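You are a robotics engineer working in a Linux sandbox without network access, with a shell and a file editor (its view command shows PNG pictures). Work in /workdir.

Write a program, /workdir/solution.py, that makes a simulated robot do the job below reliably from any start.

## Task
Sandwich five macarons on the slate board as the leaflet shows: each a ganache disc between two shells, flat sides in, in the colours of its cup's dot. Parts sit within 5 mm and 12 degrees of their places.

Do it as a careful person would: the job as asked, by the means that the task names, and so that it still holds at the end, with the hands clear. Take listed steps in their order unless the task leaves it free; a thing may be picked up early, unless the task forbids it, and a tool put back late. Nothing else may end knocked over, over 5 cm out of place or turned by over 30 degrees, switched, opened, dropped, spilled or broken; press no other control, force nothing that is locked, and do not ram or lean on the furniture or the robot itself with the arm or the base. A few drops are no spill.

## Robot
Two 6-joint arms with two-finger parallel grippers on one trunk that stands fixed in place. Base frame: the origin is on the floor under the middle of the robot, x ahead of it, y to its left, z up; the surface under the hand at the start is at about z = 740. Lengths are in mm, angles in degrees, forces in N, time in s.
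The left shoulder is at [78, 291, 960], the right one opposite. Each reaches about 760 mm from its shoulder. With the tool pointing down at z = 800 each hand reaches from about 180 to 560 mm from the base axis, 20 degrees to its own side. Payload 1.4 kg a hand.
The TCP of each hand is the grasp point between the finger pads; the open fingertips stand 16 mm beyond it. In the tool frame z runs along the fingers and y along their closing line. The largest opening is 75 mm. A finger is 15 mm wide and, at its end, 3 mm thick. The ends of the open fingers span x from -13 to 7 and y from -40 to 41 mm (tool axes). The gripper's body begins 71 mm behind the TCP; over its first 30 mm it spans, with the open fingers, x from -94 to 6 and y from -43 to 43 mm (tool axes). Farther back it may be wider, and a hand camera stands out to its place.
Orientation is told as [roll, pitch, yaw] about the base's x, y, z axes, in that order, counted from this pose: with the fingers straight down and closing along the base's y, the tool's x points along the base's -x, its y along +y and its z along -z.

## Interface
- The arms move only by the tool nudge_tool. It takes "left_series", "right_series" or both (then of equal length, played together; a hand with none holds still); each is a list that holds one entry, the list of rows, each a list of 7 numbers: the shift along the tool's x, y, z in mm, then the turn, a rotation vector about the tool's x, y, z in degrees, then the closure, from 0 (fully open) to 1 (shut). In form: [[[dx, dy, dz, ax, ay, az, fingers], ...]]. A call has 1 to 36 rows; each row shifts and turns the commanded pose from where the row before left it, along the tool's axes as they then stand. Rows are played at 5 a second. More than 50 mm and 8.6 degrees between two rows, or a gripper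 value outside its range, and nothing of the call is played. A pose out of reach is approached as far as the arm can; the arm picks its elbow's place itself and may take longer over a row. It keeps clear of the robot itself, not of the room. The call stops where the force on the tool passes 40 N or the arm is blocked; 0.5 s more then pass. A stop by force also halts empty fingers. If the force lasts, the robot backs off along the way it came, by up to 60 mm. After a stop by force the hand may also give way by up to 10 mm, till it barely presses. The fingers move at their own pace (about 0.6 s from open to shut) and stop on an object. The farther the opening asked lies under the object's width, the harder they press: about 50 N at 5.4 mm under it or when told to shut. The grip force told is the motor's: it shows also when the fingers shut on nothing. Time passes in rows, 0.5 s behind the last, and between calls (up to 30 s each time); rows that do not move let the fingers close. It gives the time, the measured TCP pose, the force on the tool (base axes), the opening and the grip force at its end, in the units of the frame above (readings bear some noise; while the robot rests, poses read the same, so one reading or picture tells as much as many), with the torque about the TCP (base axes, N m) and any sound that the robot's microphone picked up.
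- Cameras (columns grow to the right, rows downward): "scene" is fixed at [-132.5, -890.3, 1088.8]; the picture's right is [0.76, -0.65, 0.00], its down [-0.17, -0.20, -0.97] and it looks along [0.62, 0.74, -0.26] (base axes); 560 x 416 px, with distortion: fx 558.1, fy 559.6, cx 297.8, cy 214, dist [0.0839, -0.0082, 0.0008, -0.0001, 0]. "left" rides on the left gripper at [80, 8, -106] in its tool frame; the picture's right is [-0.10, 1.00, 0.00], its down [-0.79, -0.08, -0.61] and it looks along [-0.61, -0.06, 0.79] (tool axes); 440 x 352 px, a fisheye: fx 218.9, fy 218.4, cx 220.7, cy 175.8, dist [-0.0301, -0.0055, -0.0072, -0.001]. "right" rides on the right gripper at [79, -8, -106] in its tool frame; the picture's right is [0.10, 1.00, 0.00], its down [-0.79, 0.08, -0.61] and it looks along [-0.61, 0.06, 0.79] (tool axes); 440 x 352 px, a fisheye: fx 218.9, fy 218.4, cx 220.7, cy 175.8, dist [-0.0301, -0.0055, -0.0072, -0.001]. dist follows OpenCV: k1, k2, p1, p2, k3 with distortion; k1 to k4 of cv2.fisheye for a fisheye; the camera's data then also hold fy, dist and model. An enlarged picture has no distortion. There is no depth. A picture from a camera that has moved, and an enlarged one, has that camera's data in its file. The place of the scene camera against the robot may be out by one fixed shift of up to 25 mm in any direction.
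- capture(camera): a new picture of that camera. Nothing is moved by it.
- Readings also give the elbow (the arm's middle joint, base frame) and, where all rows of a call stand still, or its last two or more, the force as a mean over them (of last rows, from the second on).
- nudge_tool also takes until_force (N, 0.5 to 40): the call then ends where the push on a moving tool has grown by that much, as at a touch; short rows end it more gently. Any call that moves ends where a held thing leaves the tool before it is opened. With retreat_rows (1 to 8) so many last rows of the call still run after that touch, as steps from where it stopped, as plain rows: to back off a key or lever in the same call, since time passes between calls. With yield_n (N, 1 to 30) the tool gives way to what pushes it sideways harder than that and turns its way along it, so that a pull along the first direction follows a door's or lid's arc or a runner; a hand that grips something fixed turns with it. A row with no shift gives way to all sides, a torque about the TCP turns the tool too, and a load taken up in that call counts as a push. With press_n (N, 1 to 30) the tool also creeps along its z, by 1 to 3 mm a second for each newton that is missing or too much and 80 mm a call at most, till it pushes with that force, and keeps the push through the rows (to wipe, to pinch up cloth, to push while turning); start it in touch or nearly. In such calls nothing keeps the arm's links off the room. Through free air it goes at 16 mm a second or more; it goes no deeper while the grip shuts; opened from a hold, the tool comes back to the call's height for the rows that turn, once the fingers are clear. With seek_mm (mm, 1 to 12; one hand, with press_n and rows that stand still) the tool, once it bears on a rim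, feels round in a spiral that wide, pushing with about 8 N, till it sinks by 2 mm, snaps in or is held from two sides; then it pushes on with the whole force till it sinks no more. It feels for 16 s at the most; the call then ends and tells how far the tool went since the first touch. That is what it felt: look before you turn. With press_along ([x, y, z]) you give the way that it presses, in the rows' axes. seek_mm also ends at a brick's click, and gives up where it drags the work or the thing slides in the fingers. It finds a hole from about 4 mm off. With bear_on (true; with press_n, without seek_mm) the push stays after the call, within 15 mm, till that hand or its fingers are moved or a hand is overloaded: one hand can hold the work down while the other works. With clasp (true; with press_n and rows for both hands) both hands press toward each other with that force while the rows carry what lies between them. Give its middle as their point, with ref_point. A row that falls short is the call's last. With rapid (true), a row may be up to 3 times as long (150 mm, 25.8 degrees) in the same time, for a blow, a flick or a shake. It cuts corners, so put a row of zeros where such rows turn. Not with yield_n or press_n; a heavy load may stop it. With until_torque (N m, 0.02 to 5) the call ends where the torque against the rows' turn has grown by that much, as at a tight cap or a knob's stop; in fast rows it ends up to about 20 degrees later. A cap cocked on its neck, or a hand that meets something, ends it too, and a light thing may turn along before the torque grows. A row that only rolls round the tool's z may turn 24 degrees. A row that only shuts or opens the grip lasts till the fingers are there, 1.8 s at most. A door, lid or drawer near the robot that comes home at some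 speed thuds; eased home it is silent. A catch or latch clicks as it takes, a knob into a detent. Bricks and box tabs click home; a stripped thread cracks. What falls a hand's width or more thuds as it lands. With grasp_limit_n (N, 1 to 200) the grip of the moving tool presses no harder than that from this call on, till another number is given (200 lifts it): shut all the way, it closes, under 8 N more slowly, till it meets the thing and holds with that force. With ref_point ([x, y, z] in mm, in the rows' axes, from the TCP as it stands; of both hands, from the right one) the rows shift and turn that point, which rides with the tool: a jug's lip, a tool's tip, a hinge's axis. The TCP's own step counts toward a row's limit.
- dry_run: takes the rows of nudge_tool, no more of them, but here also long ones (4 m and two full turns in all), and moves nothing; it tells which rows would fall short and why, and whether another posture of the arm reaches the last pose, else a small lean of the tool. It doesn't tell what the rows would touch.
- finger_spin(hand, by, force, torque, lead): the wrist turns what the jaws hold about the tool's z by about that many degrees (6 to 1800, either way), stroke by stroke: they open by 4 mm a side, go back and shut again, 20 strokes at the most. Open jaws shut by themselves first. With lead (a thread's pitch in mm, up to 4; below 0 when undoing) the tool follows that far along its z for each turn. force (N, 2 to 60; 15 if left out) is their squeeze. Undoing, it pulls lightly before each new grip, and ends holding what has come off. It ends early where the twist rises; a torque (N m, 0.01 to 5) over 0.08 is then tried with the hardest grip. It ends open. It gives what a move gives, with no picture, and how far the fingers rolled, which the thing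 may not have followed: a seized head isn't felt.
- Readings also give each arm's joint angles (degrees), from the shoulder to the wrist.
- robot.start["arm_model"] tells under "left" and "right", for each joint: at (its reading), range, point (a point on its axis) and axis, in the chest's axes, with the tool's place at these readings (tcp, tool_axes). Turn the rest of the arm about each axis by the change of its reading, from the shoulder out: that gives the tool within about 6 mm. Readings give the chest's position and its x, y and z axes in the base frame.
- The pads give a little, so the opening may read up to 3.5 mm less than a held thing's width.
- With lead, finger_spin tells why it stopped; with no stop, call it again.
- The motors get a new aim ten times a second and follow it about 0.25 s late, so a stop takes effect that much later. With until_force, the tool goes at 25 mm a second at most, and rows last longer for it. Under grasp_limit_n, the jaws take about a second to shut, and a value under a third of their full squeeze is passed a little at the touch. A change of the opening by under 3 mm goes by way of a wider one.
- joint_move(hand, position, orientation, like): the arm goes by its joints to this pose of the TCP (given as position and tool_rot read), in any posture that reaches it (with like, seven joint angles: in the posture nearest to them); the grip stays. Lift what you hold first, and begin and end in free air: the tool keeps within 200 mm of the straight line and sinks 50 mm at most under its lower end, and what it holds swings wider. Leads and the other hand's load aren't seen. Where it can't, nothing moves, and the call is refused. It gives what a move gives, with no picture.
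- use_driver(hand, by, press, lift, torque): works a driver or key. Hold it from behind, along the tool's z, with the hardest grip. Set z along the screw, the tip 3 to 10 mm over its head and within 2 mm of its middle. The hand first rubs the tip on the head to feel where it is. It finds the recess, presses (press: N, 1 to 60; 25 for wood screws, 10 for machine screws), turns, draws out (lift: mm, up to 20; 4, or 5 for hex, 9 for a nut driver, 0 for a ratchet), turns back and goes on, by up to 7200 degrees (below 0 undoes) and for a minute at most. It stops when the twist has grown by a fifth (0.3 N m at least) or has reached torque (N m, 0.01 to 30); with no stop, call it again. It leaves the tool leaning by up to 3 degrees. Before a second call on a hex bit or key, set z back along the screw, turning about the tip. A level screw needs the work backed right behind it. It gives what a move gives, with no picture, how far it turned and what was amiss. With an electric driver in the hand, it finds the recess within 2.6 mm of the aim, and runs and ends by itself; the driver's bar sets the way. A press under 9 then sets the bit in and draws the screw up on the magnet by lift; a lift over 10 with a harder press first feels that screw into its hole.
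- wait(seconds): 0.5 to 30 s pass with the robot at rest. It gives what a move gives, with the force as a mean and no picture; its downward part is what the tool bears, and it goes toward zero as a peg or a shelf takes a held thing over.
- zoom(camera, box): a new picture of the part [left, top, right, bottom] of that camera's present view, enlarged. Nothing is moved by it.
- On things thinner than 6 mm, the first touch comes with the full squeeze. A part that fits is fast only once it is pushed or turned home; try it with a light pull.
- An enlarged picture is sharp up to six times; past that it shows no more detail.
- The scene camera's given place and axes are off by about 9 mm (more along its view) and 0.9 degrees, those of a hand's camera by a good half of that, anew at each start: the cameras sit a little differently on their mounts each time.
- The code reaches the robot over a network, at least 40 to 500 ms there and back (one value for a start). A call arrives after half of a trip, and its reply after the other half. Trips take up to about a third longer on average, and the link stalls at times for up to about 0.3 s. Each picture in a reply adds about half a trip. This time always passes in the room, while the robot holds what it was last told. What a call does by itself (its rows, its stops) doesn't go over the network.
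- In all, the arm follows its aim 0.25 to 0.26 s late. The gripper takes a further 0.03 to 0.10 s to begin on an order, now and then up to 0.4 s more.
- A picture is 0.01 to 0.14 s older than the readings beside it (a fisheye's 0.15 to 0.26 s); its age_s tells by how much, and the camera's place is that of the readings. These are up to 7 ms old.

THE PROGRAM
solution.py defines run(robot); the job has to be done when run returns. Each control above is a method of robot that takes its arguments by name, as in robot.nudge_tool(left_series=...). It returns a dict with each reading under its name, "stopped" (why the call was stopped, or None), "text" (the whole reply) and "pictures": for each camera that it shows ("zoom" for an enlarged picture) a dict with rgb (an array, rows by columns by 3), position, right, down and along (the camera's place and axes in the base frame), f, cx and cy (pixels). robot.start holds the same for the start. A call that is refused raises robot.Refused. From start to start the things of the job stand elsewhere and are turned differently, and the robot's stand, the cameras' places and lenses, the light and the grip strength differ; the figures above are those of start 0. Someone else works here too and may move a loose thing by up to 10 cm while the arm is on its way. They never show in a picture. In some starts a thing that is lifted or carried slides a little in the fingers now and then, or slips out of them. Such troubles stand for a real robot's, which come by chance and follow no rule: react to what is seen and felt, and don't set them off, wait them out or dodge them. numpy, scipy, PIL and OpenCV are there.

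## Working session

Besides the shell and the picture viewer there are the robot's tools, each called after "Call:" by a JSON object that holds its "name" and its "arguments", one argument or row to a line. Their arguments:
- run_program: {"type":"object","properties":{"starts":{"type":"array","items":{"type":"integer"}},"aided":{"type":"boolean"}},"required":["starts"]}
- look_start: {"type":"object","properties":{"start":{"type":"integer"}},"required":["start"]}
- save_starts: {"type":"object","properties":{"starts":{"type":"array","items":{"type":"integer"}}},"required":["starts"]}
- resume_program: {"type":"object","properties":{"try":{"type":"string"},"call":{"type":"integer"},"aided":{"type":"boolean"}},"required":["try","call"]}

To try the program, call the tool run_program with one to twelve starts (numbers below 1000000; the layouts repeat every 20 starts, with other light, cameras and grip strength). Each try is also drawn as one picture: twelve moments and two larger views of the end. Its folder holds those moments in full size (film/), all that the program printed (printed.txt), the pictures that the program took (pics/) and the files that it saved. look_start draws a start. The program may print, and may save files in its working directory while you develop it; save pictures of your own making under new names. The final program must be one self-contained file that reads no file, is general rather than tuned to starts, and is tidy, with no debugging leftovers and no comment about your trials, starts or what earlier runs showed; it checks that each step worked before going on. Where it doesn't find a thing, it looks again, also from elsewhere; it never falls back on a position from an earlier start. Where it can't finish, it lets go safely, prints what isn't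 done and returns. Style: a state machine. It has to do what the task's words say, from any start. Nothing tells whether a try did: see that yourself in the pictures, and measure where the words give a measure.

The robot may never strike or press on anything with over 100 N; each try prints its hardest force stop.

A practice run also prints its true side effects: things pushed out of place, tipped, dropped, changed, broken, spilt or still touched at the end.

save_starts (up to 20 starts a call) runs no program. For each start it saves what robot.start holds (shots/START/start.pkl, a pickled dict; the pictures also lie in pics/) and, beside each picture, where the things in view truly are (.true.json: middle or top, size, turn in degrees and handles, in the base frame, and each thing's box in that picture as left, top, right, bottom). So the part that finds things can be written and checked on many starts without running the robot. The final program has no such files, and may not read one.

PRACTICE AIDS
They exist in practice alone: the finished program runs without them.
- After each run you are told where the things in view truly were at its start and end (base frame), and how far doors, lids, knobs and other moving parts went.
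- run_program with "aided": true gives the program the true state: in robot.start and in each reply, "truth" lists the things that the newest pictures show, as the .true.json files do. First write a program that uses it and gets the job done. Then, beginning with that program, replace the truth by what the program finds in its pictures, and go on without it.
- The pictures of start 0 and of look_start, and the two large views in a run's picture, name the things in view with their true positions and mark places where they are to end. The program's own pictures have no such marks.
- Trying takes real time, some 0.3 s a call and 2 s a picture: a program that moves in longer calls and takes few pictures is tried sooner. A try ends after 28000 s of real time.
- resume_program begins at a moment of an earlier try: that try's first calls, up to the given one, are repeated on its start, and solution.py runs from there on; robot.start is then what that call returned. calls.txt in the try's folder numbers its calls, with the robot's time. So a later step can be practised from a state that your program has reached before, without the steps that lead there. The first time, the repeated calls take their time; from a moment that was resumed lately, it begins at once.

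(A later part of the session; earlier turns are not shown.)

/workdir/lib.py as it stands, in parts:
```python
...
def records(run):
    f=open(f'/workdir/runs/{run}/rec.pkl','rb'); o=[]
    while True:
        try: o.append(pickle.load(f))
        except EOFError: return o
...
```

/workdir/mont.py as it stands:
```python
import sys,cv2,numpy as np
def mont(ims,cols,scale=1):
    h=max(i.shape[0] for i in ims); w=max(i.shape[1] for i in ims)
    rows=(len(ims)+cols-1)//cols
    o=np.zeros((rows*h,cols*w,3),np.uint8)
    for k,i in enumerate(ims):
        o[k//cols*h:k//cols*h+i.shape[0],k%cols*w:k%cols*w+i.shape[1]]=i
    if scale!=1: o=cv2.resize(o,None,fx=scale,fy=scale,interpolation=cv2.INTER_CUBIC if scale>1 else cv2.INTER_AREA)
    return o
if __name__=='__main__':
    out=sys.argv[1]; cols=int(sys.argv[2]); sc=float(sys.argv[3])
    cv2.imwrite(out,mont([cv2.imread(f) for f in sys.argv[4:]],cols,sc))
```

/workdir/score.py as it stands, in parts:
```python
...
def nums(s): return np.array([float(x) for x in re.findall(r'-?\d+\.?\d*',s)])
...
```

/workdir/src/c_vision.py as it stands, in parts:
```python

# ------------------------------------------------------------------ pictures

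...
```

```bash
cd /workdir && cat > t61.py <<'E'
# every grasp: width, force, tip height over the part's underside, and what followed
from lib import *
from score import nums
import collections
A=collections.defaultdict(list)
for run in sys.argv[1:]:
    L=open(f'runs/{run}/log.txt').read().splitlines(); st=None
    for i,l in enumerate(L):
        if l.startswith('=='): st=l.split(); first=True
        elif l.startswith('   to'): to=nums(l)
        elif st[1]=='GRASP' and 'grasp_limit' in l and first:
            first=False; n=nums(l.split(' F ')[1]); nxt=[x.split()[1] for x in L[i:i+14] if x.startswith('==')][:2]
            ok=nxt[:2]==['CARRY','AIM'] or nxt==['CARRY']
            A[st[3]].append((n[3],n[4],n[2],to[2]+to[7],ok))
            if not ok or n[4]<7: print(run,st[2:4],'w %.1f f %.1f Fz %.1f'%(n[3],n[4],n[2]),'tip',to[:3],'miss',to[5:8],nxt)
for k,a in A.items():
    a=np.array(a); g=a[:,4]>0; print(k,len(a),g.sum(),*[np.percentile(a[g,i],[0,5,50,95,100]) for i in range(4)])
E
python3 t61.py $(ls runs | grep '^018'); python3 t61.py $(ls runs | grep '^01[56]')
```

```text
018_start40 ['green', 'lower'] w 39.4 f 6.8 Fz 2.5 tip [511.   91.8 750.4] miss [-0.8 -0.1 -0.8] ['CARRY', 'AIM']
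018_start43 ['green', 'lower'] w 40.0 f 6.8 Fz 1.4 tip [625.9 112.5 753.4] miss [-2.6  0.  -3.6] ['CARRY', 'AIM']
018_start46 ['yellow', 'upper'] w 39.8 f 6.2 Fz 3.4 tip [318.5 148.8 747.1] miss [-0.2 -0.4 -1.6] ['CARRY', 'AIM']
018_start49 ['green', 'lower'] w 38.9 f 5.9 Fz 2.6 tip [383.1 127.9 749.6] miss [-0.   0.4  0.8] ['CARRY', 'AIM']
018_start49 ['mango', 'ganache'] w 36.6 f 6.0 Fz 0.1 tip [ 470.6 -496.8  747.9] miss [-0.9  0.9 -0.5] ['CARRY', 'AIM']
018_start49 ['raspberry', 'ganache'] w 35.6 f 6.0 Fz 3.5 tip [ 537.2 -496.3  747.2] miss [-1.4  0.4 -0.7] ['CARRY', 'SEEK_PART']
018_start49 ['raspberry', 'ganache'] w 34.6 f 3.1 Fz 5.4 tip [ 538.1 -496.4  747.1] miss [ 0.2 -0.1 -0.1] ['CARRY', 'SEEK_PART']
018_start49 ['raspberry', 'ganache'] w 37.0 f 6.8 Fz 1.9 tip [ 537.8 -497.7  747. ] miss [ 0.  -0.3 -0.8] ['CARRY', 'AIM']
018_start49 ['caramel', 'ganache'] w 0.0 f 4.2 Fz 0.8 tip [ 605.3 -493.2  748.8] miss [0.2 0.8 0.3] ['SEEK_PART', 'CHOOSE']
018_start49 ['yellow', 'upper'] w 32.3 f 2.4 Fz 3.7 tip [379.2 125.9 748.1] miss [ 2.   1.1 -0.4] ['SEEK_PART', 'CHOOSE']
018_start49 ['purple', 'upper'] w 0.0 f 1.5 Fz 5.8 tip [377.4 127.  748.2] miss [ 0.6  0.  -0.3] ['SEEK_PART', 'CHOOSE']
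018_start51 ['yellow', 'upper'] w 48.3 f 11.9 Fz 0.8 tip [ 396.7 -129.5  757.8] miss [ 0.3 -0.1  1.1] ['SEEK_PART', 'CHOOSE']
018_start51 ['yellow', 'upper'] w 36.7 f 1.8 Fz 0.5 tip [ 397.1 -130.4  758.6] miss [-0.8  1.9 -1.8] ['CARRY', 'SEEK_PART']
018_start51 ['yellow', 'upper'] w 39.4 f 6.2 Fz 1.0 tip [ 397.  -129.5  757.5] miss [ 1.   0.1 -0.5] ['CARRY', 'AIM']
018_start52 ['purple', 'upper'] w 39.9 f 6.2 Fz 3.3 tip [350.5 157.2 747.8] miss [-1.1 -1.4 -1.3] ['CARRY', 'AIM']
018_start52 ['brown', 'upper'] w 39.5 f 6.8 Fz 0.3 tip [353.   89.6 748.4] miss [-0.2  0.5 -0.7] ['CARRY', 'AIM']
018_start54 ['blue', 'lower'] w 38.9 f 5.9 Fz 2.4 tip [ 457.3 -326.   760.3] miss [ 0.2  0.3 -0.1] ['CARRY', 'AIM']
018_start54 ['purple', 'lower'] w 39.2 f 6.4 Fz 0.4 tip [525.   71.8 750.4] miss [ 1.5 -0.4 -0.4] ['CARRY', 'AIM']
018_start54 ['green', 'lower'] w 40.2 f 6.7 Fz 1.2 tip [387.8  66.2 749.4] miss [ 0.7 -0.7 -0.4] ['CARRY', 'AIM']
018_start54 ['green', 'upper'] w 38.3 f 13.0 Fz -0.3 tip [590.5 139.9 748.3] miss [-1.8  1.  -2.1] ['CARRY', 'SEEK_PART']
018_start55 ['blue', 'upper'] w 39.1 f 6.1 Fz 4.7 tip [450.7 108.4 748.6] miss [-0.  -1.1 -0.5] ['CARRY', 'AIM']
018_start56 ['green', 'lower'] w 40.0 f 6.9 Fz 0.2 tip [444.   91.5 750. ] miss [-0.1 -0.5 -0.5] ['CARRY', 'AIM']
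018_start56 ['blue', 'upper'] w 40.0 f 6.3 Fz 0.5 tip [313.1 166.  747.8] miss [0.8 2.  1.2] ['CARRY', 'AIM']
018_start56 ['yellow', 'upper'] w 38.7 f 14.8 Fz 1.5 tip [247.7 167.3 749.3] miss [-0.3  0.1 -1.1] ['CARRY', 'SEEK_PART']
018_start8 ['brown', 'lower'] w 40.0 f 5.5 Fz 0.7 tip [ 346.2 -205.5  760.3] miss [ 0.5 -0.7 -0.2] ['CARRY', 'AIM']
018_start8 ['green', 'upper'] w 39.7 f 6.6 Fz 0.0 tip [475.9 212.  748.7] miss [ 0.1 -0.5 -0.4] ['CARRY', 'AIM']
lower 80 80 [38.4 38.7 39.4 40.  40.2] [ 5.5  6.7 12.5 14.5 15. ] [-0.7 -0.4  0.9  4.4  6.1] [745.6 747.7 749.1 750.6 760.2]
ganache 66 63 [36.4 36.6 36.8 37.1 37.2] [ 6.   7.6 10.9 13.2 14. ] [-0.7 -0.3  0.7  2.4  3.3] [745.9 746.1 747.4 748.9 767.7]
upper 95 89 [38.3 38.3 39.4 39.9 40.1] [ 6.1  6.4 11.7 13.8 14.5] [-0.7 -0.3  0.8  4.5  5.5] [744.8 745.7 747.1 749.3 775.3]
015_start1 ['brown', 'lower'] w 40.0 f 6.9 Fz 0.7 tip [545.3 101.6 750.5] miss [ 0.9  0.4 -0.7] ['CARRY', 'AIM']
015_start1 ['brown', 'lower'] w 39.8 f 6.3 Fz 0.9 tip [345.4 112.3 749.5] miss [-0.3 -1.2 -0.9] ['CARRY', 'AIM']
015_start1 ['chocolate', 'ganache'] w 37.0 f 6.8 Fz 1.1 tip [ 408.2 -582.7  746.5] miss [-0.7 -0.1 -0.6] ['CARRY', 'AIM']
015_start1 ['vanilla', 'ganache'] w 36.8 f 6.6 Fz 0.1 tip [ 350.2 -568.7  747. ] miss [ 0.9 -0.6 -0.5] ['CARRY', 'AIM']
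015_start1 ['brown', 'upper'] w 39.3 f 6.8 Fz 2.5 tip [551.2 169.8 745. ] miss [0.8 0.1 0.8] ['CARRY', 'AIM']
015_start12 ['brown', 'lower'] w 40.1 f 6.5 Fz 2.0 tip [351.4  90.5 749.5] miss [-0.3 -0.7 -0.7] ['CARRY', 'AIM']
015_start14 ['green', 'lower'] w 40.0 f 6.6 Fz 0.6 tip [592.8  73.2 749.4] miss [-2.5  0.  -3.1] ['CARRY', 'AIM']
015_start14 ['brown', 'lower'] w 40.0 f 6.6 Fz -0.6 tip [387.8  66.9 750.5] miss [ 0.4 -0.3 -1. ] ['CARRY', 'AIM']
015_start14 ['caramel', 'ganache'] w 36.7 f 6.3 Fz 6.6 tip [ 466.4 -488.9  746.7] miss [ 0.1 -0.5 -0.4] ['CARRY', 'AIM']
015_start17 ['yellow', 'lower'] w 39.1 f 6.1 Fz -0.1 tip [363.9  30.3 749.6] miss [-0.7 -0.1  0.3] ['CARRY', 'AIM']
015_start2 ['green', 'upper'] w 39.6 f 6.9 Fz 0.3 tip [534.1 157.3 745.8] miss [0.7 0.9 0.8] ['CARRY', 'AIM']
015_start20 ['yellow', 'upper'] w 39.8 f 6.8 Fz 0.8 tip [ 411.1 -177.3  773.8] miss [ 0.4  0.3 -0.5] ['CARRY', 'AIM']
015_start23 ['purple', 'lower'] w 40.2 f 6.9 Fz 2.1 tip [558.8 103.2 749.3] miss [ 0.6 -0.1 -1.2] ['CARRY', 'AIM']
015_start26 ['brown', 'lower'] w 39.1 f 6.0 Fz 0.7 tip [388.7  90.  750.4] miss [-1.1  0.4 -1.1] ['CARRY', 'AIM']
015_start26 ['chocolate', 'ganache'] w 37.1 f 6.9 Fz 1.5 tip [ 407.3 -583.8  745.5] miss [-1.4 -1.3  0.3] ['CARRY', 'AIM']
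015_start28 ['yellow', 'lower'] w 39.2 f 6.2 Fz 0.1 tip [272.3 165.3 750.2] miss [ 0.  -1.  -0.8] ['CARRY', 'AIM']
015_start28 ['brown', 'lower'] w 39.8 f 6.9 Fz -0.5 tip [538.4 135.  749.4] miss [-0.4  0.3 -1.3] ['CARRY', 'AIM']
015_start28 ['purple', 'upper'] w 40.0 f 6.5 Fz 4.3 tip [412.2 220.6 745.8] miss [ 1.8 -1.2 -0.4] ['CARRY', 'AIM']
015_start33 ['brown', 'upper'] w 40.1 f 6.0 Fz 1.3 tip [488.6 274.6 745.5] miss [-0.9 -0.1 -0.8] ['CARRY', 'AIM']
015_start35 ['purple', 'lower'] w 40.2 f 6.9 Fz 0.4 tip [519.5  46.9 749.5] miss [ 0.9 -1.   1. ] ['CARRY', 'AIM']
015_start35 ['brown', 'lower'] w 40.0 f 6.7 Fz 0.2 tip [379.9  39.5 749.6] miss [0.1 1.4 1.1] ['CARRY', 'AIM']
015_start35 ['mango', 'ganache'] w 37.2 f 6.3 Fz 3.1 tip [ 439.8 -548.9  746.1] miss [-0.7  0.5 -1.2] ['CARRY', 'AIM']
015_start35 ['caramel', 'ganache'] w 37.0 f 6.9 Fz -0.6 tip [ 567.8 -573.4  745.5] miss [ 0.6 -0.6  0.1] ['CARRY', 'AIM']
015_start9 ['brown', 'upper'] w 38.9 f 6.2 Fz 0.9 tip [ 432.3 -309.3  774.7] miss [-0.   0.  -0.8] ['CARRY', 'AIM']
016_start10 ['purple', 'lower'] w 39.9 f 5.9 Fz 0.9 tip [447.8 202.9 749.3] miss [-0.2 -0.1 -0.7] ['CARRY', 'AIM']
016_start10 ['brown', 'lower'] w 39.9 f 6.9 Fz 5.0 tip [317.3 220.4 749.6] miss [-1.3 -2.4 -3.3] ['CARRY', 'AIM']
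016_start10 ['raspberry', 'ganache'] w 37.0 f 6.8 Fz 2.6 tip [ 380.  -424.4  746.2] miss [-0.7  0.7 -0.1] ['CARRY', 'AIM']
016_start10 ['blue', 'upper'] w 39.7 f 5.9 Fz 3.4 tip [390.7 280.8 746.2] miss [ 0.6 -0.3 -0.1] ['CARRY', 'AIM']
016_start10 ['brown', 'upper'] w 39.7 f 6.8 Fz 1.0 tip [ 388.6 -490.2  747.2] miss [-0.6 -0.3 -0.4] ['CARRY', 'AIM']
016_start11 ['yellow', 'lower'] w 36.7 f 5.9 Fz 5.5 tip [283.  256.4 749.3] miss [-0.  -0.4 -0.3] ['CARRY', 'SEEK_PART']
016_start11 ['brown', 'lower'] w 39.4 f 5.9 Fz -1.2 tip [552.3 132.5 750.7] miss [-2.2  0.8 -2.2] ['CARRY', 'AIM']
016_start11 ['brown', 'upper'] w 40.0 f 6.5 Fz 4.4 tip [562.2 200.2 747.3] miss [ 0.1  0.  -0.7] ['CARRY', 'AIM']
016_start16 ['chocolate', 'ganache'] w 37.1 f 6.8 Fz 3.0 tip [ 466.3 -567.5  745.8] miss [0.5 0.1 0.2] ['CARRY', 'AIM']
016_start18 ['blue', 'upper'] w 40.1 f 5.9 Fz 0.1 tip [382.8 176.6 747.5] miss [-0.  -0.8 -0.9] ['CARRY', 'AIM']
016_start19 ['blue', 'lower'] w 39.1 f 6.6 Fz 0.7 tip [414.2 204.5 750.3] miss [-0.3 -0.5 -0.6] ['CARRY', 'AIM']
016_start19 ['brown', 'upper'] w 40.0 f 5.9 Fz 0.2 tip [616.6 271.  745.6] miss [0.3 0.1 0.6] ['CARRY', 'AIM']
016_start20 ['purple', 'upper'] w 39.4 f 6.3 Fz 2.1 tip [311.  103.2 746.5] miss [ 0.2 -0.6 -0.6] ['CARRY', 'AIM']
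016_start28 ['brown', 'lower'] w 40.0 f 6.2 Fz -0.4 tip [538.1 136.3 749.2] miss [-0.2 -0.1  0.2] ['CARRY', 'AIM']
016_start33 ['purple', 'upper'] w 39.9 f 6.9 Fz 1.8 tip [353.4 284.9 746.2] miss [ 0.7 -0.7 -0.3] ['CARRY', 'AIM']
016_start4 ['yellow', 'lower'] w 40.0 f 6.5 Fz 0.6 tip [295.5 121.6 750.1] miss [ 0.1  0.1 -0.5] ['CARRY', 'AIM']
016_start4 ['brown', 'lower'] w 40.0 f 6.3 Fz 1.9 tip [564.3 116.4 749.8] miss [-0.6  0.3 -0. ] ['CARRY', 'AIM']
016_start4 ['yellow', 'upper'] w 39.4 f 6.0 Fz 2.1 tip [297.1 195.8 746.6] miss [ 0.2  0.  -0.2] ['CARRY', 'AIM']
016_start7 ['brown', 'lower'] w 39.8 f 6.3 Fz -0.2 tip [593.3  91.9 749.5] miss [-0.8  0.4 -1. ] ['CARRY', 'AIM']
016_start7 ['vanilla', 'ganache'] w 37.0 f 6.0 Fz 2.0 tip [ 407.6 -580.   746.4] miss [ 0.   0.6 -0.8] ['CARRY', 'AIM']
016_start7 ['purple', 'upper'] w 39.4 f 6.9 Fz 0.0 tip [454.4 156.2 747.8] miss [-1.3  0.3 -0.7] ['CARRY', 'AIM']
lower 155 154 [38.5 38.8 39.5 40.  40.2] [ 5.9  6.3 11.9 14.2 14.9] [-1.2 -0.6  0.6  3.2  5.6] [745.8 747.  749.4 750.8 760.6]
ganache 124 124 [36.4 36.5 36.8 37.1 37.4] [ 6.   6.8 10.6 14.  14.9] [-0.8 -0.3  1.5  6.2  8.2] [744.  745.  746.  747.4 766.9]
upper 186 186 [38.4 38.7 39.4 40.  40.1] [ 5.9  6.8 12.2 14.2 14.7] [-1.3  0.   1.5  5.7  8.1] [743.7 744.6 746.1 773.2 775.5]
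```

```bash
cd /workdir && cat > t62.py <<'E'
# per run and hand: size-based height residuals in close views, held misses, and Fz at the grasp
from lib import *
from score import nums
np.set_printoptions(precision=1)
for run in sys.argv[1:]:
    Z={'l':[],'r':[]}; H={'l':[],'r':[]}; F={'l':[],'r':[]}; st=None
    for l in open(f'runs/{run}/log.txt'):
        if l.startswith('=='): st=l.split(); k=0
        elif l.startswith(' move'):
            s=l.split()[1]
            if st[1]=='GRASP' and 'until' in l: fz=nums(l.split(' F ')[1])[2]
            if st[1]=='GRASP' and 'grasp_limit' in l and to[2]<755: F[s].append((to[2]+to[7]-744,fz))
        elif l.startswith('   to'): to=nums(l)
        elif l.startswith('  obs') and st[1]=='APPROACH':
            k+=1
            if k==2: Z[s]+=list(nums(l.split(' z ')[1]))
        elif l.startswith('  held [') and st[1]=='AIM': H[s].append(nums(l)[3:6])
    print(run[4:].ljust(8),*['%s z %5.1f±%.1f held %s touch %s |'%(s,np.median(Z[s]),np.std(Z[s]),np.median(H[s],0),[round(float(a),1) for a,f in F[s] if f>3.5]) for s in 'lr' if Z[s]])
E
python3 t62.py $(ls runs | grep '^01[568]')
```

```text
start1   l z   0.0±0.6 held [-0.7 -0.3  0.5] touch [1.5, 1.8] | r z   0.0±1.2 held [-0.4  0.1  0.9] touch [1.0] |
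start12  l z   0.3±1.0 held [-0.3 -0.1 -0.2] touch [1.9, 1.3] | r z  -0.4±1.6 held [-1.1  0.1  0.3] touch [1.3, 1.3, 2.6, 1.8] |
start14  l z  -0.2±0.8 held [-1.1  0.1  2.6] touch [] | r z  -0.3±1.1 held [-0.3  0.2  0.7] touch [1.7, 2.6] |
start17  l z   0.1±0.5 held [-1.7  0.   2.7] touch [] | r z   0.4±1.0 held [-1.3  0.2  1.2] touch [1.7] |
start2   l z  -0.1±0.4 held [-1.7 -0.2  0.9] touch [] | r z  -0.2±0.9 held [-0.6  0.2  0.5] touch [2.1, 1.4, 1.5] |
start20  l z  -0.6±0.9 held [-0.8 -0.3  1. ] touch [] | r z  -0.1±1.1 held [0.  0.3 0.7] touch [1.4, 2.0] |
start23  l z  -0.1±0.7 held [-0.7 -0.3  1.3] touch [-0.1] | r z   0.2±1.0 held [-0.7  0.1  0.6] touch [] |
start26  l z  -0.2±0.6 held [-1.   0.   0.3] touch [] | r z  -1.0±1.4 held [-2.   0.1  1.2] touch [0.6] |
start28  l z   0.2±0.7 held [-0.8 -0.3  0.2] touch [] | r z   0.4±0.9 held [-1.3  0.1  2. ] touch [2.0, 1.2, 1.7] |
start33  l z  -0.1±0.6 held [-0.9  0.2  1.6] touch [4.4] | r z  -0.4±1.3 held [-0.6  0.2  1.6] touch [] |
start35  l z  -0.6±0.5 held [-4.1 -0.2  2.5] touch [0.5] | r z   0.0±0.8 held [-1.   0.2  0.5] touch [1.8, 1.0, 1.5] |
start9   l z  -0.3±0.7 held [-1.2 -0.3  1.5] touch [] | r z  -0.1±1.1 held [-1.4  0.2  0.9] touch [2.2, 1.2] |
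start10  l z  -0.3±0.6 held [-0.1 -0.1  0.1] touch [] | r z   0.2±1.5 held [-2.   0.3  1.6] touch [] |
start11  l z   0.0±1.2 held [-0.9 -0.1  0.2] touch [] | r z   0.0±1.1 held [-2.6  0.   1. ] touch [] |
start14  l z  -0.3±0.7 held [-1.5  0.   1.4] touch [-0.3] | r z   0.2±1.0 held [-2.2  0.2  0.6] touch [3.1, 1.6] |
start16  l z   0.2±1.0 held [-1.4 -0.  -0.3] touch [] | r z  -0.1±1.2 held [-0.6  0.2  0.2] touch [1.6] |
start18  l z   0.2±0.6 held [-0.7 -0.3  0.5] touch [] | r z   0.1±1.7 held [-1.6  0.3  0.5] touch [2.1] |
start19  l z  -0.2±0.9 held [-1.2 -0.2  1.1] touch [] | r z   0.4±1.0 held [-1.9  0.1  2.6] touch [1.2] |
start20  l z  -0.2±0.7 held [-0.5 -0.2  0.7] touch [] | r z   0.3±1.3 held [-0.3  0.2  0.8] touch [1.6] |
start28  l z  -0.1±0.9 held [-0.8 -0.3 -0.1] touch [] | r z   0.5±1.1 held [-3.   0.2  2.8] touch [] |
start33  l z  -0.2±0.8 held [-0.8  0.2  0.9] touch [5.3] | r z   0.5±1.2 held [-1.5  0.2  2.1] touch [] |
start4   l z   0.3±0.9 held [-1.2 -0.2  1.2] touch [5.0] | r z   0.0±1.0 held [-1.2  0.3  1.1] touch [] |
start5   l z   0.2±0.6 held [-1.4  0.1  0.9] touch [] | r z   0.2±1.1 held [-2.2  0.3  0.8] touch [1.8, 1.6] |
start7   l z  -0.4±0.7 held [-0.5 -0.1  0.4] touch [] | r z   0.3±0.8 held [-1.3  0.1  1.4] touch [2.3] |
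start40  l z  -0.3±0.8 held [-0.5  0.1  0.9] touch [] | r z   0.2±1.6 held [-0.9  0.2  0.6] touch [] |
start43  l z  -0.1±0.5 held [-2.8  0.   1.4] touch [] | r z  -0.1±1.0 held [-0.6  0.   0.3] touch [] |
start46  l z  -0.5±0.6 held [-0.9  0.   0.8] touch [] | r z  -0.8±1.1 held [-1.5  0.3  2. ] touch [] |
start48  l z  -0.2±0.7 held [-0.8 -0.3  0.2] touch [2.8] | r z   0.5±0.9 held [-2.4  0.1  2.4] touch [] |
start49  l z  -0.1±0.9 held [-1.7 -0.5  1.4] touch [2.1] | r z   0.0±1.4 held [-0.8  0.7  1.2] touch [] |
start51  l z  -0.2±1.0 held [-0.4 -0.2 -0.1] touch [] | r z  -0.1±1.5 held [-1.6  0.   1.4] touch [] |
start52  l z  -0.3±0.2 held [-0.9  0.1  0.6] touch [] | r z   0.5±1.5 held [-1.2  0.1  0.1] touch [] |
start53  l z  -0.1±0.6 held [-0.8  0.1  1.1] touch [5.4] | r z   0.5±2.0 held [-2.4  0.2  1.8] touch [] |
start54  l z  -0.2±0.8 held [-1.9  0.1  2.1] touch [] | r z   0.2±1.0 held [-1.8  0.1  1. ] touch [] |
start55  l z  -0.1±0.6 held [-3.7  0.   2.9] touch [] | r z   0.3±1.0 held [-1.5  0.3  0.9] touch [] |
start56  l z   0.0±0.4 held [-0.7 -0.1 -0.4] touch [] | r z   0.3±1.2 held [-1.6  0.3  0.8] touch [2.6] |
start8   l z  -0.3±0.6 held [-0.4 -0.2  0.6] touch [] | r z   0.2±1.1 held [-1.6  0.2  1.8] touch [] |
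```

```bash
cd /workdir && cat > pn.py <<'E'
# montage of pictures by number: run:n ...
from lib import *
ims=[]; C={}
for a in sys.argv[1:]:
    run,n=a.split(':'); run=run.replace('_','_start'); R=C.get(run) or records(run); C[run]=R
    im=list(R[int(n)][2]['pictures'].values())[0]['rgb'][...,::-1].copy()
    im=cv2.resize(im,(440,352),interpolation=cv2.INTER_AREA); cv2.putText(im,a,(3,14),0,.45,(0,255,255),1); ims.append(im)
while len(ims)%3: ims.append(0*ims[0])
cv2.imwrite('v/a.png',np.vstack([np.hstack(ims[i:i+3]) for i in range(0,len(ims),3)]))
E
python3 pn.py 018_51:62 018_51:64 018_51:94 018_49:274 018_49:286 018_49:395
```

```text
(no output)
```

View /workdir/v/a.png

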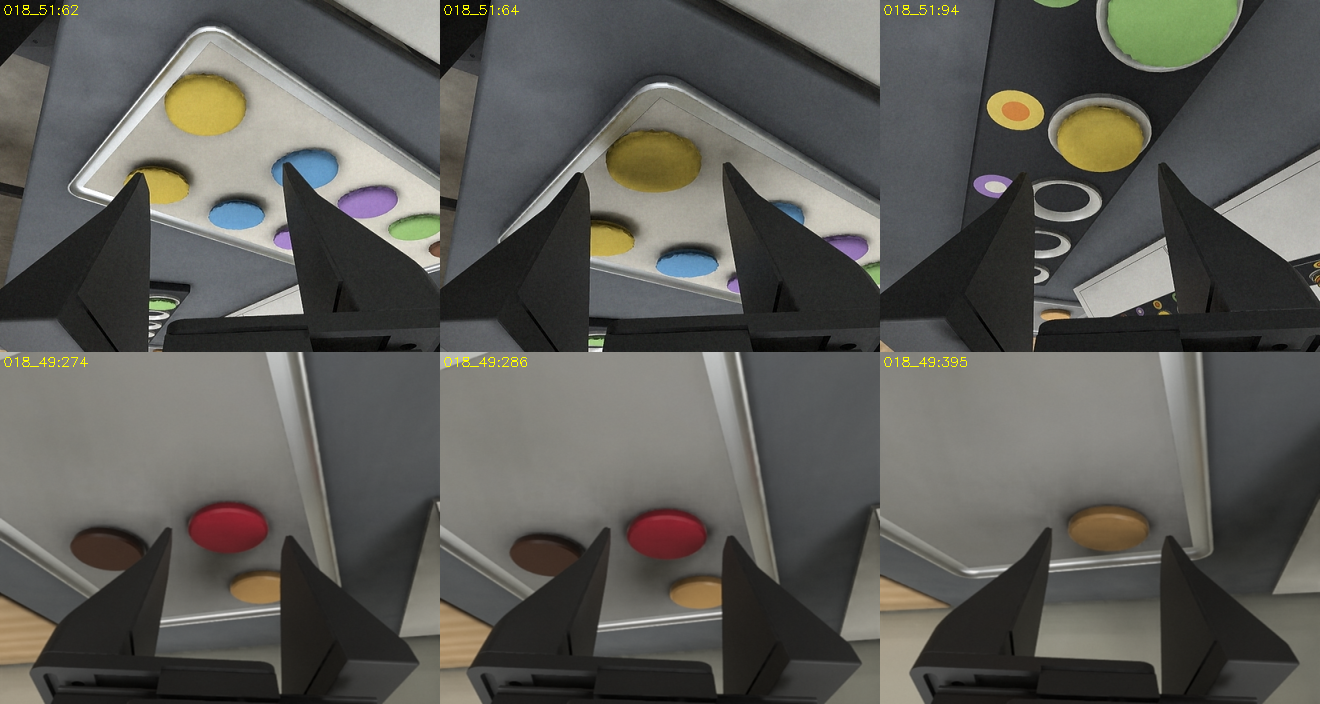

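```bash
cd /workdir && cat t48.py; R=$(ls runs | grep ^018); (timeout 560 python3 ds2.py $(echo $R | cut -d' ' -f1-6) > v/d1.txt 2>&1 &); timeout 560 python3 ds2.py $(echo $R | cut -d' ' -f7-12) 2>&1 | tail -7; cat v/d1.txt | tail
```

```text
from ev import *
S={}; ims=[]
for o,v,k,n,c,t,w in cases(sys.argv[1]):
    if k=='ganache' or o['target'][0]!=n or gap(c,o['pose'][0])>15 or o['state'] not in('APPROACH','CHECK','AIM'): continue
    for kk in('lower','upper'):
        s=fit_part(v,kk,c,5)
        key=(o['state'],'high' if o['pose'][0][2]>795 else 'low',k,'right' if kk==k else 'WRONG')
        if s is None or (not is_sound(s,v,c,5,.45) and w!='held'): S.setdefault(key,[]).append((np.nan,np.nan)); continue
        cc=s.centre_at(v,c[2])[0]; f=flatness(v,cc,s.colour)*FLAT_UP[k]
        S.setdefault(key,[]).append((f,s.centre(v)[2]-c[2]))
        if f<-.1:
            im,_=crop(v,c,160); label(im,'%s:%d %s'%(o['run'][9:],o['n'],o['state'])); label(im,'%s as %s %.1f e%d'%(k,kk,f,np.degrees(np.arctan2(v.pos[2]-c[2],gap(v.pos,c)))),155); ims.append(im)
for k in sorted(S):
    f,z=np.array(S[k]).T; print(' '.join(k).ljust(27),len(f),'nofit %d good %d weak %d zero %d wrong %d'%(np.isnan(f).sum(),(f>.5).sum(),((f<=.5)&(f>=-.1)&(f!=0)).sum(),(f==0).sum(),(f<-.1).sum()),'z %.1f±%.1f'%(np.nanmean(z),np.nanstd(z)))
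print(len(ims)); sheet(ims[::len(ims)//32+1],8)
018_start52 130
018_start53 111
018_start54 149
018_start55 135
018_start56 116
018_start8 113
018_start40 141
018_start43 139
018_start46 116
018_start48 107
018_start49 198
018_start51 159
```

```bash
cd /workdir && timeout 580 python3 t48.py '01[568]*' | grep -v "^AIM"
```

```text
APPROACH high lower WRONG   161 nofit 0 good 159 weak 2 zero 0 wrong 0 z 2.5±1.5
APPROACH high lower right   161 nofit 0 good 157 weak 4 zero 0 wrong 0 z -0.3±0.9
APPROACH high upper WRONG   163 nofit 0 good 156 weak 6 zero 1 wrong 0 z -2.5±1.0
APPROACH high upper right   163 nofit 0 good 163 weak 0 zero 0 wrong 0 z 0.9±0.9
APPROACH low lower WRONG    153 nofit 0 good 153 weak 0 zero 0 wrong 0 z 2.1±1.1
APPROACH low lower right    153 nofit 0 good 153 weak 0 zero 0 wrong 0 z -0.2±0.8
APPROACH low upper WRONG    164 nofit 1 good 115 weak 37 zero 0 wrong 11 z -3.1±1.3
APPROACH low upper right    164 nofit 0 good 149 weak 14 zero 0 wrong 1 z 0.1±0.8
CHECK high lower WRONG      186 nofit 13 good 171 weak 2 zero 0 wrong 0 z 3.6±1.3
CHECK high lower right      186 nofit 0 good 181 weak 4 zero 1 wrong 0 z 0.5±1.1
CHECK high upper WRONG      370 nofit 0 good 286 weak 33 zero 5 wrong 46 z -1.5±1.0
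CHECK high upper right      370 nofit 0 good 284 weak 25 zero 1 wrong 60 z 1.0±1.0
CHECK low lower WRONG       1 nofit 0 good 1 weak 0 zero 0 wrong 0 z 2.9±0.0
CHECK low lower right       1 nofit 0 good 1 weak 0 zero 0 wrong 0 z 2.8±0.0
308
```

View /workdir/v/a.png

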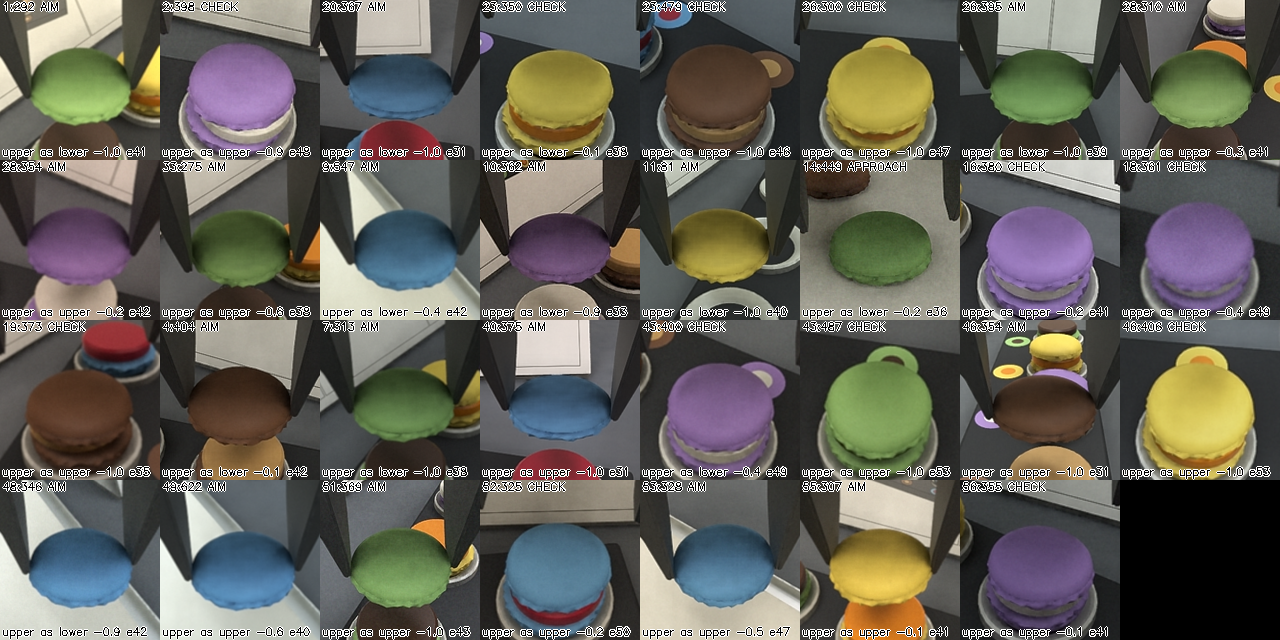

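```bash
cd /workdir && sed -n '392,400p' runs/018_start49/calls.txt | cut -c1-200; cat > solution.py <<'E'
import numpy as np
np.set_printoptions(suppress=True,precision=1,linewidth=200)
def run(robot):
    def show(t,r): print(t,r['clock'],np.array(r['right_position']),np.array(r['right_joint angles']),r['right_wrist_force'])
    show('s',robot.start)
    for i in range(8): show('w',robot.wait(seconds=0.5))
    for i in range(6): show('z',robot.nudge_tool(right_series=[[[0,0,0,0,0,0,0.33]]]))
    for i in range(3): show('w',robot.wait(seconds=0.5))
    for k in range(2):
      for n in (1,3,8):
        s=1 if n!=3 else -1
        show('m%d'%n,robot.nudge_tool(right_series=[[[0,0,-3*s/n,0,0,0,0.33]]*n]))
        for i in range(3): show(' w',robot.wait(seconds=0.5))
E
```

```text
392 595.5 s nudge_tool
393 595.7 s zoom
394 600.2 s nudge_tool
395 600.4 s zoom
396 601.7 s nudge_tool
397 602.8 s nudge_tool
398 603.9 s nudge_tool
399 607.9 s nudge_tool
400 609.2 s nudge_tool
```

Call:
{"name": "resume_program", "arguments": {
  "try": "018_start49",
  "call": 394
}}

```text
start 49: the program ran to its end; ended at 649 s after 41 calls; force stops 0; side effects: none; picture: runs/019_start49/film.png
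truly, at the start (base frame, mm): slate board middle [433.0, -241.0, 749.0], turned -106.0 degrees; green shell middle [583.0, 113.0, 749.0], turned 86.0 degrees; chocolate ganache disc middle [544.0, -563.0, 748.0], turned -88.0 degrees; green shell middle [588.0, 181.0, 749.0], turned -94.0 degrees; yellow shell middle [383.0, 128.0, 749.0], turned 86.0 degrees; mango ganache disc middle [475.0, -499.0, 748.0], turned -88.0 degrees; yellow shell middle [388.0, 196.0, 749.0], turned -94.0 degrees; purple shell middle [516.0, 118.0, 749.0], turned 86.0 degrees; vanilla ganache disc middle [477.0, -565.0, 748.0], turned -88.0 degrees; purple shell middle [521.0, 186.0, 749.0], turned -94.0 degrees; brown shell middle [650.0, 108.0, 749.0], turned 86.0 degrees; caramel ganache disc middle [608.0, -495.0, 748.0], turned -88.0 degrees; brown shell middle [655.0, 176.0, 749.0], turned -94.0 degrees; blue shell middle [449.0, 123.0, 749.0], turned 86.0 degrees; raspberry ganache disc middle [542.0, -497.0, 748.0], turned -88.0 degrees; blue shell middle [454.0, 191.0, 749.0], turned -94.0 degrees
truly, at the end (base frame, mm): slate board middle [433.0, -241.0, 749.0], turned -106.0 degrees; green shell middle [482.0, -117.0, 759.0], turned 69.0 degrees; chocolate ganache disc middle [484.0, -116.0, 768.0], turned -33.0 degrees; green shell middle [590.0, 182.0, 749.0], turned -94.0 degrees; yellow shell middle [464.0, -180.0, 759.0], turned 50.0 degrees; mango ganache disc middle [466.0, -180.0, 768.0], turned -41.0 degrees; yellow shell middle [389.0, 197.0, 749.0], turned -94.0 degrees; purple shell middle [446.0, -244.0, 759.0], turned 35.0 degrees; vanilla ganache disc middle [447.0, -243.0, 768.0], turned -48.0 degrees; purple shell middle [523.0, 187.0, 749.0],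 turned -94.0 degrees; brown shell middle [428.0, -308.0, 759.0], turned 38.0 degrees; caramel ganache disc middle [609.0, -495.0, 748.0], turned -88.0 degrees; brown shell middle [657.0, 177.0, 749.0], turned -94.0 degrees; blue shell middle [410.0, -371.0, 759.0], turned 34.0 degrees; raspberry ganache disc middle [412.0, -371.0, 768.0], turned -79.0 degrees; blue shell middle [456.0, 192.0, 749.0], turned -94.0 degrees
2.3] [-19.5  69.6   0.   43.7  43.5  89.7  -0.4] [0.7, -0.6, 0.3]
w 617.4 [ 598.2 -489.3  772.3] [-19.5  69.6   0.   43.7  43.5  89.7  -0.4] [0.0, -0.4, -0.2]
w 618.6 [ 598.2 -489.3  772.3] [-19.5  69.6   0.   43.7  43.5  89.7  -0.4] [0.3, -0.4, -0.2]
m1 619.5 [ 597.5 -489.3  772.2] [-19.5  69.5   0.   44.   43.4  89.7  -0.4] [3.6, -0.9, -0.7]
 w 620.7 [ 597.5 -489.3  772.2] [-19.5  69.4   0.   44.   43.4  89.7  -0.4] [2.8, -0.7, -0.8]
 w 621.9 [ 597.5 -489.3  772.3] [-19.5  69.4   0.   44.   43.4  89.7  -0.4] [3.4, -1.3, -0.2]
 w 623.1 [ 597.5 -489.3  772.4] [-19.5  69.4   0.   44.   43.4  89.7  -0.4] [2.4, -1.7, -0.2]
m3 624.4 [ 600.3 -490.4  774.3] [-19.5  69.6   0.   43.2  43.5  89.7  -0.4] [-3.4, 1.6, 0.8]
 w 625.6 [ 600.7 -490.5  774.6] [-19.5  69.7   0.   43.1  43.5  89.7  -0.4] [-2.9, 1.2, 0.3]
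 w 626.8 [ 600.8 -490.5  774.6] [-19.5  69.7   0.   43.1  43.5  89.7  -0.4] [-3.7, 1.0, -0.2]
 w 628.0 [ 600.5 -490.5  774.6] [-19.5  69.7   0.   43.1  43.5  89.7  -0.4] [-3.1, 1.7, 1.1]
m8 630.3 [ 598.6 -489.5  773.1] [-19.4  69.5   0.   43.8  43.4  89.7  -0.4] [3.7, -1.3, -0.2]
 w 631.5 [ 598.6 -489.5  773.1] [-19.4  69.4   0.   43.8  43.4  89.7  -0.4] [4.1, -1.8, -0.1]
 w 632.6 [ 598.6 -489.5  773.2] [-19.4  69.4   0.   43.8  43.4  89.7  -0.4] [3.2, -0.5, -1.0]
 w 633.8 [ 598.5 -489.5  773.2] [-19.4  69.4   0.   43.8  43.4  89.7  -0.4] [2.9, -0.5, -0.6]
m1 634.7 [ 597.6 -488.9  775.8] [-19.4  68.8   0.   44.4  43.4  89.7  -0.3] [3.3, -1.6, -0.1]
 w 635.9 [ 597.5 -488.8  775.8] [-19.4  68.8   0.   44.5  43.3  89.7  -0.3] [4.8, -1.3, -1.2]
 w 637.1 [ 597.5 -488.8  775.8] [-19.4  68.8   0.   44.5  43.3  89.7  -0.3] [4.5, -0.5, -1.3]
 w 638.3 [ 597.5 -488.8  775.9] [-19.4  68.8   0.   44.5  43.3  89.7  -0.3] [3.0, -1.4, -0.8]
m3 639.6 [ 598.8 -489.1  776.5] [-19.4  68.9   0.   44.1  43.4  89.6  -0.3] [-2.9, 0.8, 0.0]
 w 640.8 [ 598.9 -489.1  776.6] [-19.4  68.9   0.   44.1  43.4  89.6  -0.3] [-1.4, 1.0, 0.9]
 w 642.0 [ 599.  -489.1  776.6] [-19.4  68.9   0.   44.1  43.4  89.6  -0.3] [-2.9, 0.4, 0.4]
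 w 643.2 [ 599.  -489.1  776.7] [-19.4  68.9   0.   44.1  43.4  89.6  -0.3] [-2.6, -0.1, 0.3]
m8 645.5 [ 598.6 -489.5  776.8] [-19.5  68.9   0.   44.2  43.4  89.6  -0.3] [0.5, -0.8, 0.0]
 w 646.6 [ 598.6 -489.5  776.9] [-19.5  68.8   0.   44.2  43.4  89.6  -0.3] [1.1, -0.2, 0.8]
 w 647.8 [ 598.6 -489.5  777. ] [-19.5  68.8   0.   44.2  43.4  89.6  -0.3] [1.6, -0.3, -0.2]
 w 649.0 [ 598.6 -489.5  777. ] [-19.5  68.8   0.   44.2  43.4  89.6  -0.3] [1.6, -0.1, -0.6]
```

```bash
cd /workdir && head -20 runs/019_start49/printed.txt | cut -c1-120; python3 - <<'E'
from lib import *
np.set_printoptions(precision=1)
R=records('018_start49')
for n in range(391,416):
    if R[n][0]=='nudge_tool':
        s=R[n][1].get('right_series'); r=R[n][2]
        if s: s=np.array(s[0]); print(n,len(s),'sum',s[:,:6].sum(0),'pos',r['right_position'],'q',r['right_joint angles'],r['right_wrist_force'])
E
```

```text
s 600.2 [ 598.  -489.6  772.4] [-19.5  69.6   0.   43.7  43.5  89.7  -0.4] [-0.3, -0.7, 0.5]
w 601.4 [ 598.  -489.5  772.4] [-19.5  69.6   0.   43.7  43.5  89.7  -0.4] [0.6, -0.9, 0.7]
w 602.5 [ 598.  -489.5  772.3] [-19.5  69.6   0.   43.7  43.5  89.7  -0.4] [1.0, -0.6, -0.3]
w 603.7 [ 598.  -489.5  772.3] [-19.5  69.6   0.   43.7  43.5  89.7  -0.4] [-0.1, -1.0, 0.7]
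w 604.9 [ 598.  -489.5  772.3] [-19.5  69.6   0.   43.7  43.5  89.7  -0.4] [0.4, -0.8, 0.7]
w 606.1 [ 598.  -489.4  772.3] [-19.5  69.6   0.   43.7  43.5  89.7  -0.4] [1.0, 0.1, 0.3]
w 607.3 [ 598.  -489.4  772.3] [-19.5  69.6   0.   43.7  43.5  89.7  -0.4] [0.5, -0.2, -0.1]
w 608.5 [ 598.1 -489.4  772.3] [-19.5  69.6   0.   43.7  43.5  89.7  -0.4] [0.3, -0.3, 0.1]
w 609.7 [ 598.1 -489.4  772.3] [-19.5  69.6   0.   43.7  43.5  89.7  -0.4] [1.4, 1.1, 0.5]
z 610.5 [ 598.1 -489.4  772.3] [-19.5  69.6   0.   43.7  43.5  89.7  -0.4] [1.5, -0.1, -0.3]
z 611.4 [ 598.1 -489.4  772.3] [-19.5  69.6   0.   43.7  43.5  89.7  -0.4] [0.0, 0.2, 0.2]
z 612.3 [ 598.1 -489.3  772.3] [-19.5  69.6   0.   43.7  43.5  89.7  -0.4] [0.5, -1.1, 0.0]
z 613.2 [ 598.1 -489.3  772.3] [-19.5  69.6   0.   43.7  43.5  89.7  -0.4] [-0.5, -0.4, -0.3]
z 614.2 [ 598.1 -489.3  772.3] [-19.5  69.6   0.   43.7  43.5  89.7  -0.4] [0.5, 0.5, 0.0]
z 615.0 [ 598.1 -489.3  772.3] [-19.5  69.6   0.   43.7  43.5  89.7  -0.4] [0.2, 0.2, 0.5]
w 616.2 [ 598.1 -489.3  772.3] [-19.5  69.6   0.   43.7  43.5  89.7  -0.4] [0.7, -0.6, 0.3]
w 617.4 [ 598.2 -489.3  772.3] [-19.5  69.6   0.   43.7  43.5  89.7  -0.4] [0.0, -0.4, -0.2]
w 618.6 [ 598.2 -489.3  772.3] [-19.5  69.6   0.   43.7  43.5  89.7  -0.4] [0.3, -0.4, -0.2]
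m1 619.5 [ 597.5 -489.3  772.2] [-19.5  69.5   0.   44.   43.4  89.7  -0.4] [3.6, -0.9, -0.7]
 w 620.7 [ 597.5 -489.3  772.2] [-19.5  69.4   0.   44.   43.4  89.7  -0.4] [2.8, -0.7, -0.8]
392 30 sum [ -90.6 -328.    37.6   12.6  -10.1   42.1] pos [597.9, -500.9, 823.3] q [-20.4, 67.7, 0.0, 35.9, 52.4, 90.0, -1.2] [-3.7, 1.4, 0.1]
394 18 sum [18.5 10.2 44.2 -0.9 -0.5 -0.2] pos [597.9, -489.8, 772.0] q [-19.5, 69.6, 0.0, 43.7, 43.5, 89.7, -0.4] [1.4, -0.8, 0.3]
396 2 sum [-0.6 -0.6  3.5  0.6 -0.7 -0.3] pos [601.1, -489.2, 769.7] q [-19.3, 69.5, 0.0, 44.6, 41.8, 89.8, -0.5] [1.9, -0.7, 0.2]
397 2 sum [ 2.7 -1.5  2.7 -0.3  0.9 -0.3] pos [604.1, -492.4, 769.0] q [-19.5, 71.0, 0.0, 41.8, 43.0, 89.8, -0.5] [-5.3, 1.4, 0.7]
398 2 sum [-2.5 -0.3 -0.7  0.2 -0.8 -0.3] pos [601.2, -490.6, 765.9] q [-19.4, 70.8, 0.0, 42.9, 42.7, 89.8, -0.5] [3.0, -1.5, -0.8]
399 2 sum [0. 0. 0. 0. 0. 0.] pos [602.9, -490.8, 768.1] q [-19.4, 70.1, 0.0, 43.9, 41.6, 89.9, -0.6] [0.8, -0.2, 0.8]
400 2 sum [0. 0. 0. 0. 0. 0.] pos [604.2, -491.5, 769.2] q [-19.4, 70.2, 0.0, 43.6, 41.7, 89.9, -0.6] [-2.8, 0.7, 0.5]
401 18 sum [-18.8   1.1 -49.7  -0.5   0.7   0.2] pos [600.7, -490.2, 817.1] q [-19.4, 67.6, 0.0, 37.4, 51.1, 89.9, -0.6] [0.1, -1.2, -0.8]
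402 17 sum [ 32.8 -23.  -73.4   0.8  -0.5   2. ] pos [535.1, -491.0, 872.0] q [-22.0, 45.3, 0.0, 66.6, 44.8, 89.4, -0.7] [2.7, -1.6, 0.3]
404 5 sum [-38.9  16.6  80.9  -8.1  -4.2 -15.8] pos [610.5, -495.0, 822.4] q [-20.8, 64.2, 0.0, 44.2, 43.7, 81.6, -14.7] [-2.8, 1.2, 0.3]
406 5 sum [22.6 -1.7 41.8  0.8 -0.4 -0.5] pos [608.2, -492.7, 773.3] q [-20.6, 66.4, 0.0, 51.2, 34.7, 81.6, -15.1] [-0.3, -0.3, 0.5]
408 3 sum [ 1.1 -3.2  7.2  0.3 -0.3  0.1] pos [611.7, -496.2, 766.3] q [-20.8, 68.3, 0.0, 49.0, 34.8, 81.6, -15.4] [-3.9, 0.7, 0.4]
409 3 sum [ 3.9  2.4  0.6 -0.   1.   1.1] pos [608.1, -494.5, 761.4] q [-20.7, 68.2, 0.0, 50.2, 34.4, 81.8, -15.3] [2.5, -0.9, -0.1]
410 6 sum [-31.8   1.  -58.   -0.1  -0.6  -0. ] pos [610.0, -494.8, 824.7] q [-20.7, 63.9, 0.0, 44.3, 43.9, 81.8, -15.2] [0.3, 0.4, -1.0]
411 7 sum [ 3.3  2.4  6.4 15.1  0.7 26. ] pos [613.0, -492.6, 824.3] q [-17.9, 64.7, 0.0, 42.8, 44.4, 97.9, 13.3] [-0.7, 0.3, 0.0]
413 5 sum [25.1  3.8 41.7 -0.9 -0.4  0.1] pos [608.1, -489.3, 775.3] q [-17.8, 66.1, 0.0, 51.1, 35.3, 97.8, 13.6] [0.1, -0.4, 0.2]
415 3 sum [ 5.3  2.6  9.  -0.5 -0.1 -0.2] pos [608.6, -486.6, 763.9] q [-17.6, 66.8, 0.0, 52.5, 33.1, 97.5, 13.6] [1.5, 0.0, 0.1]
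```

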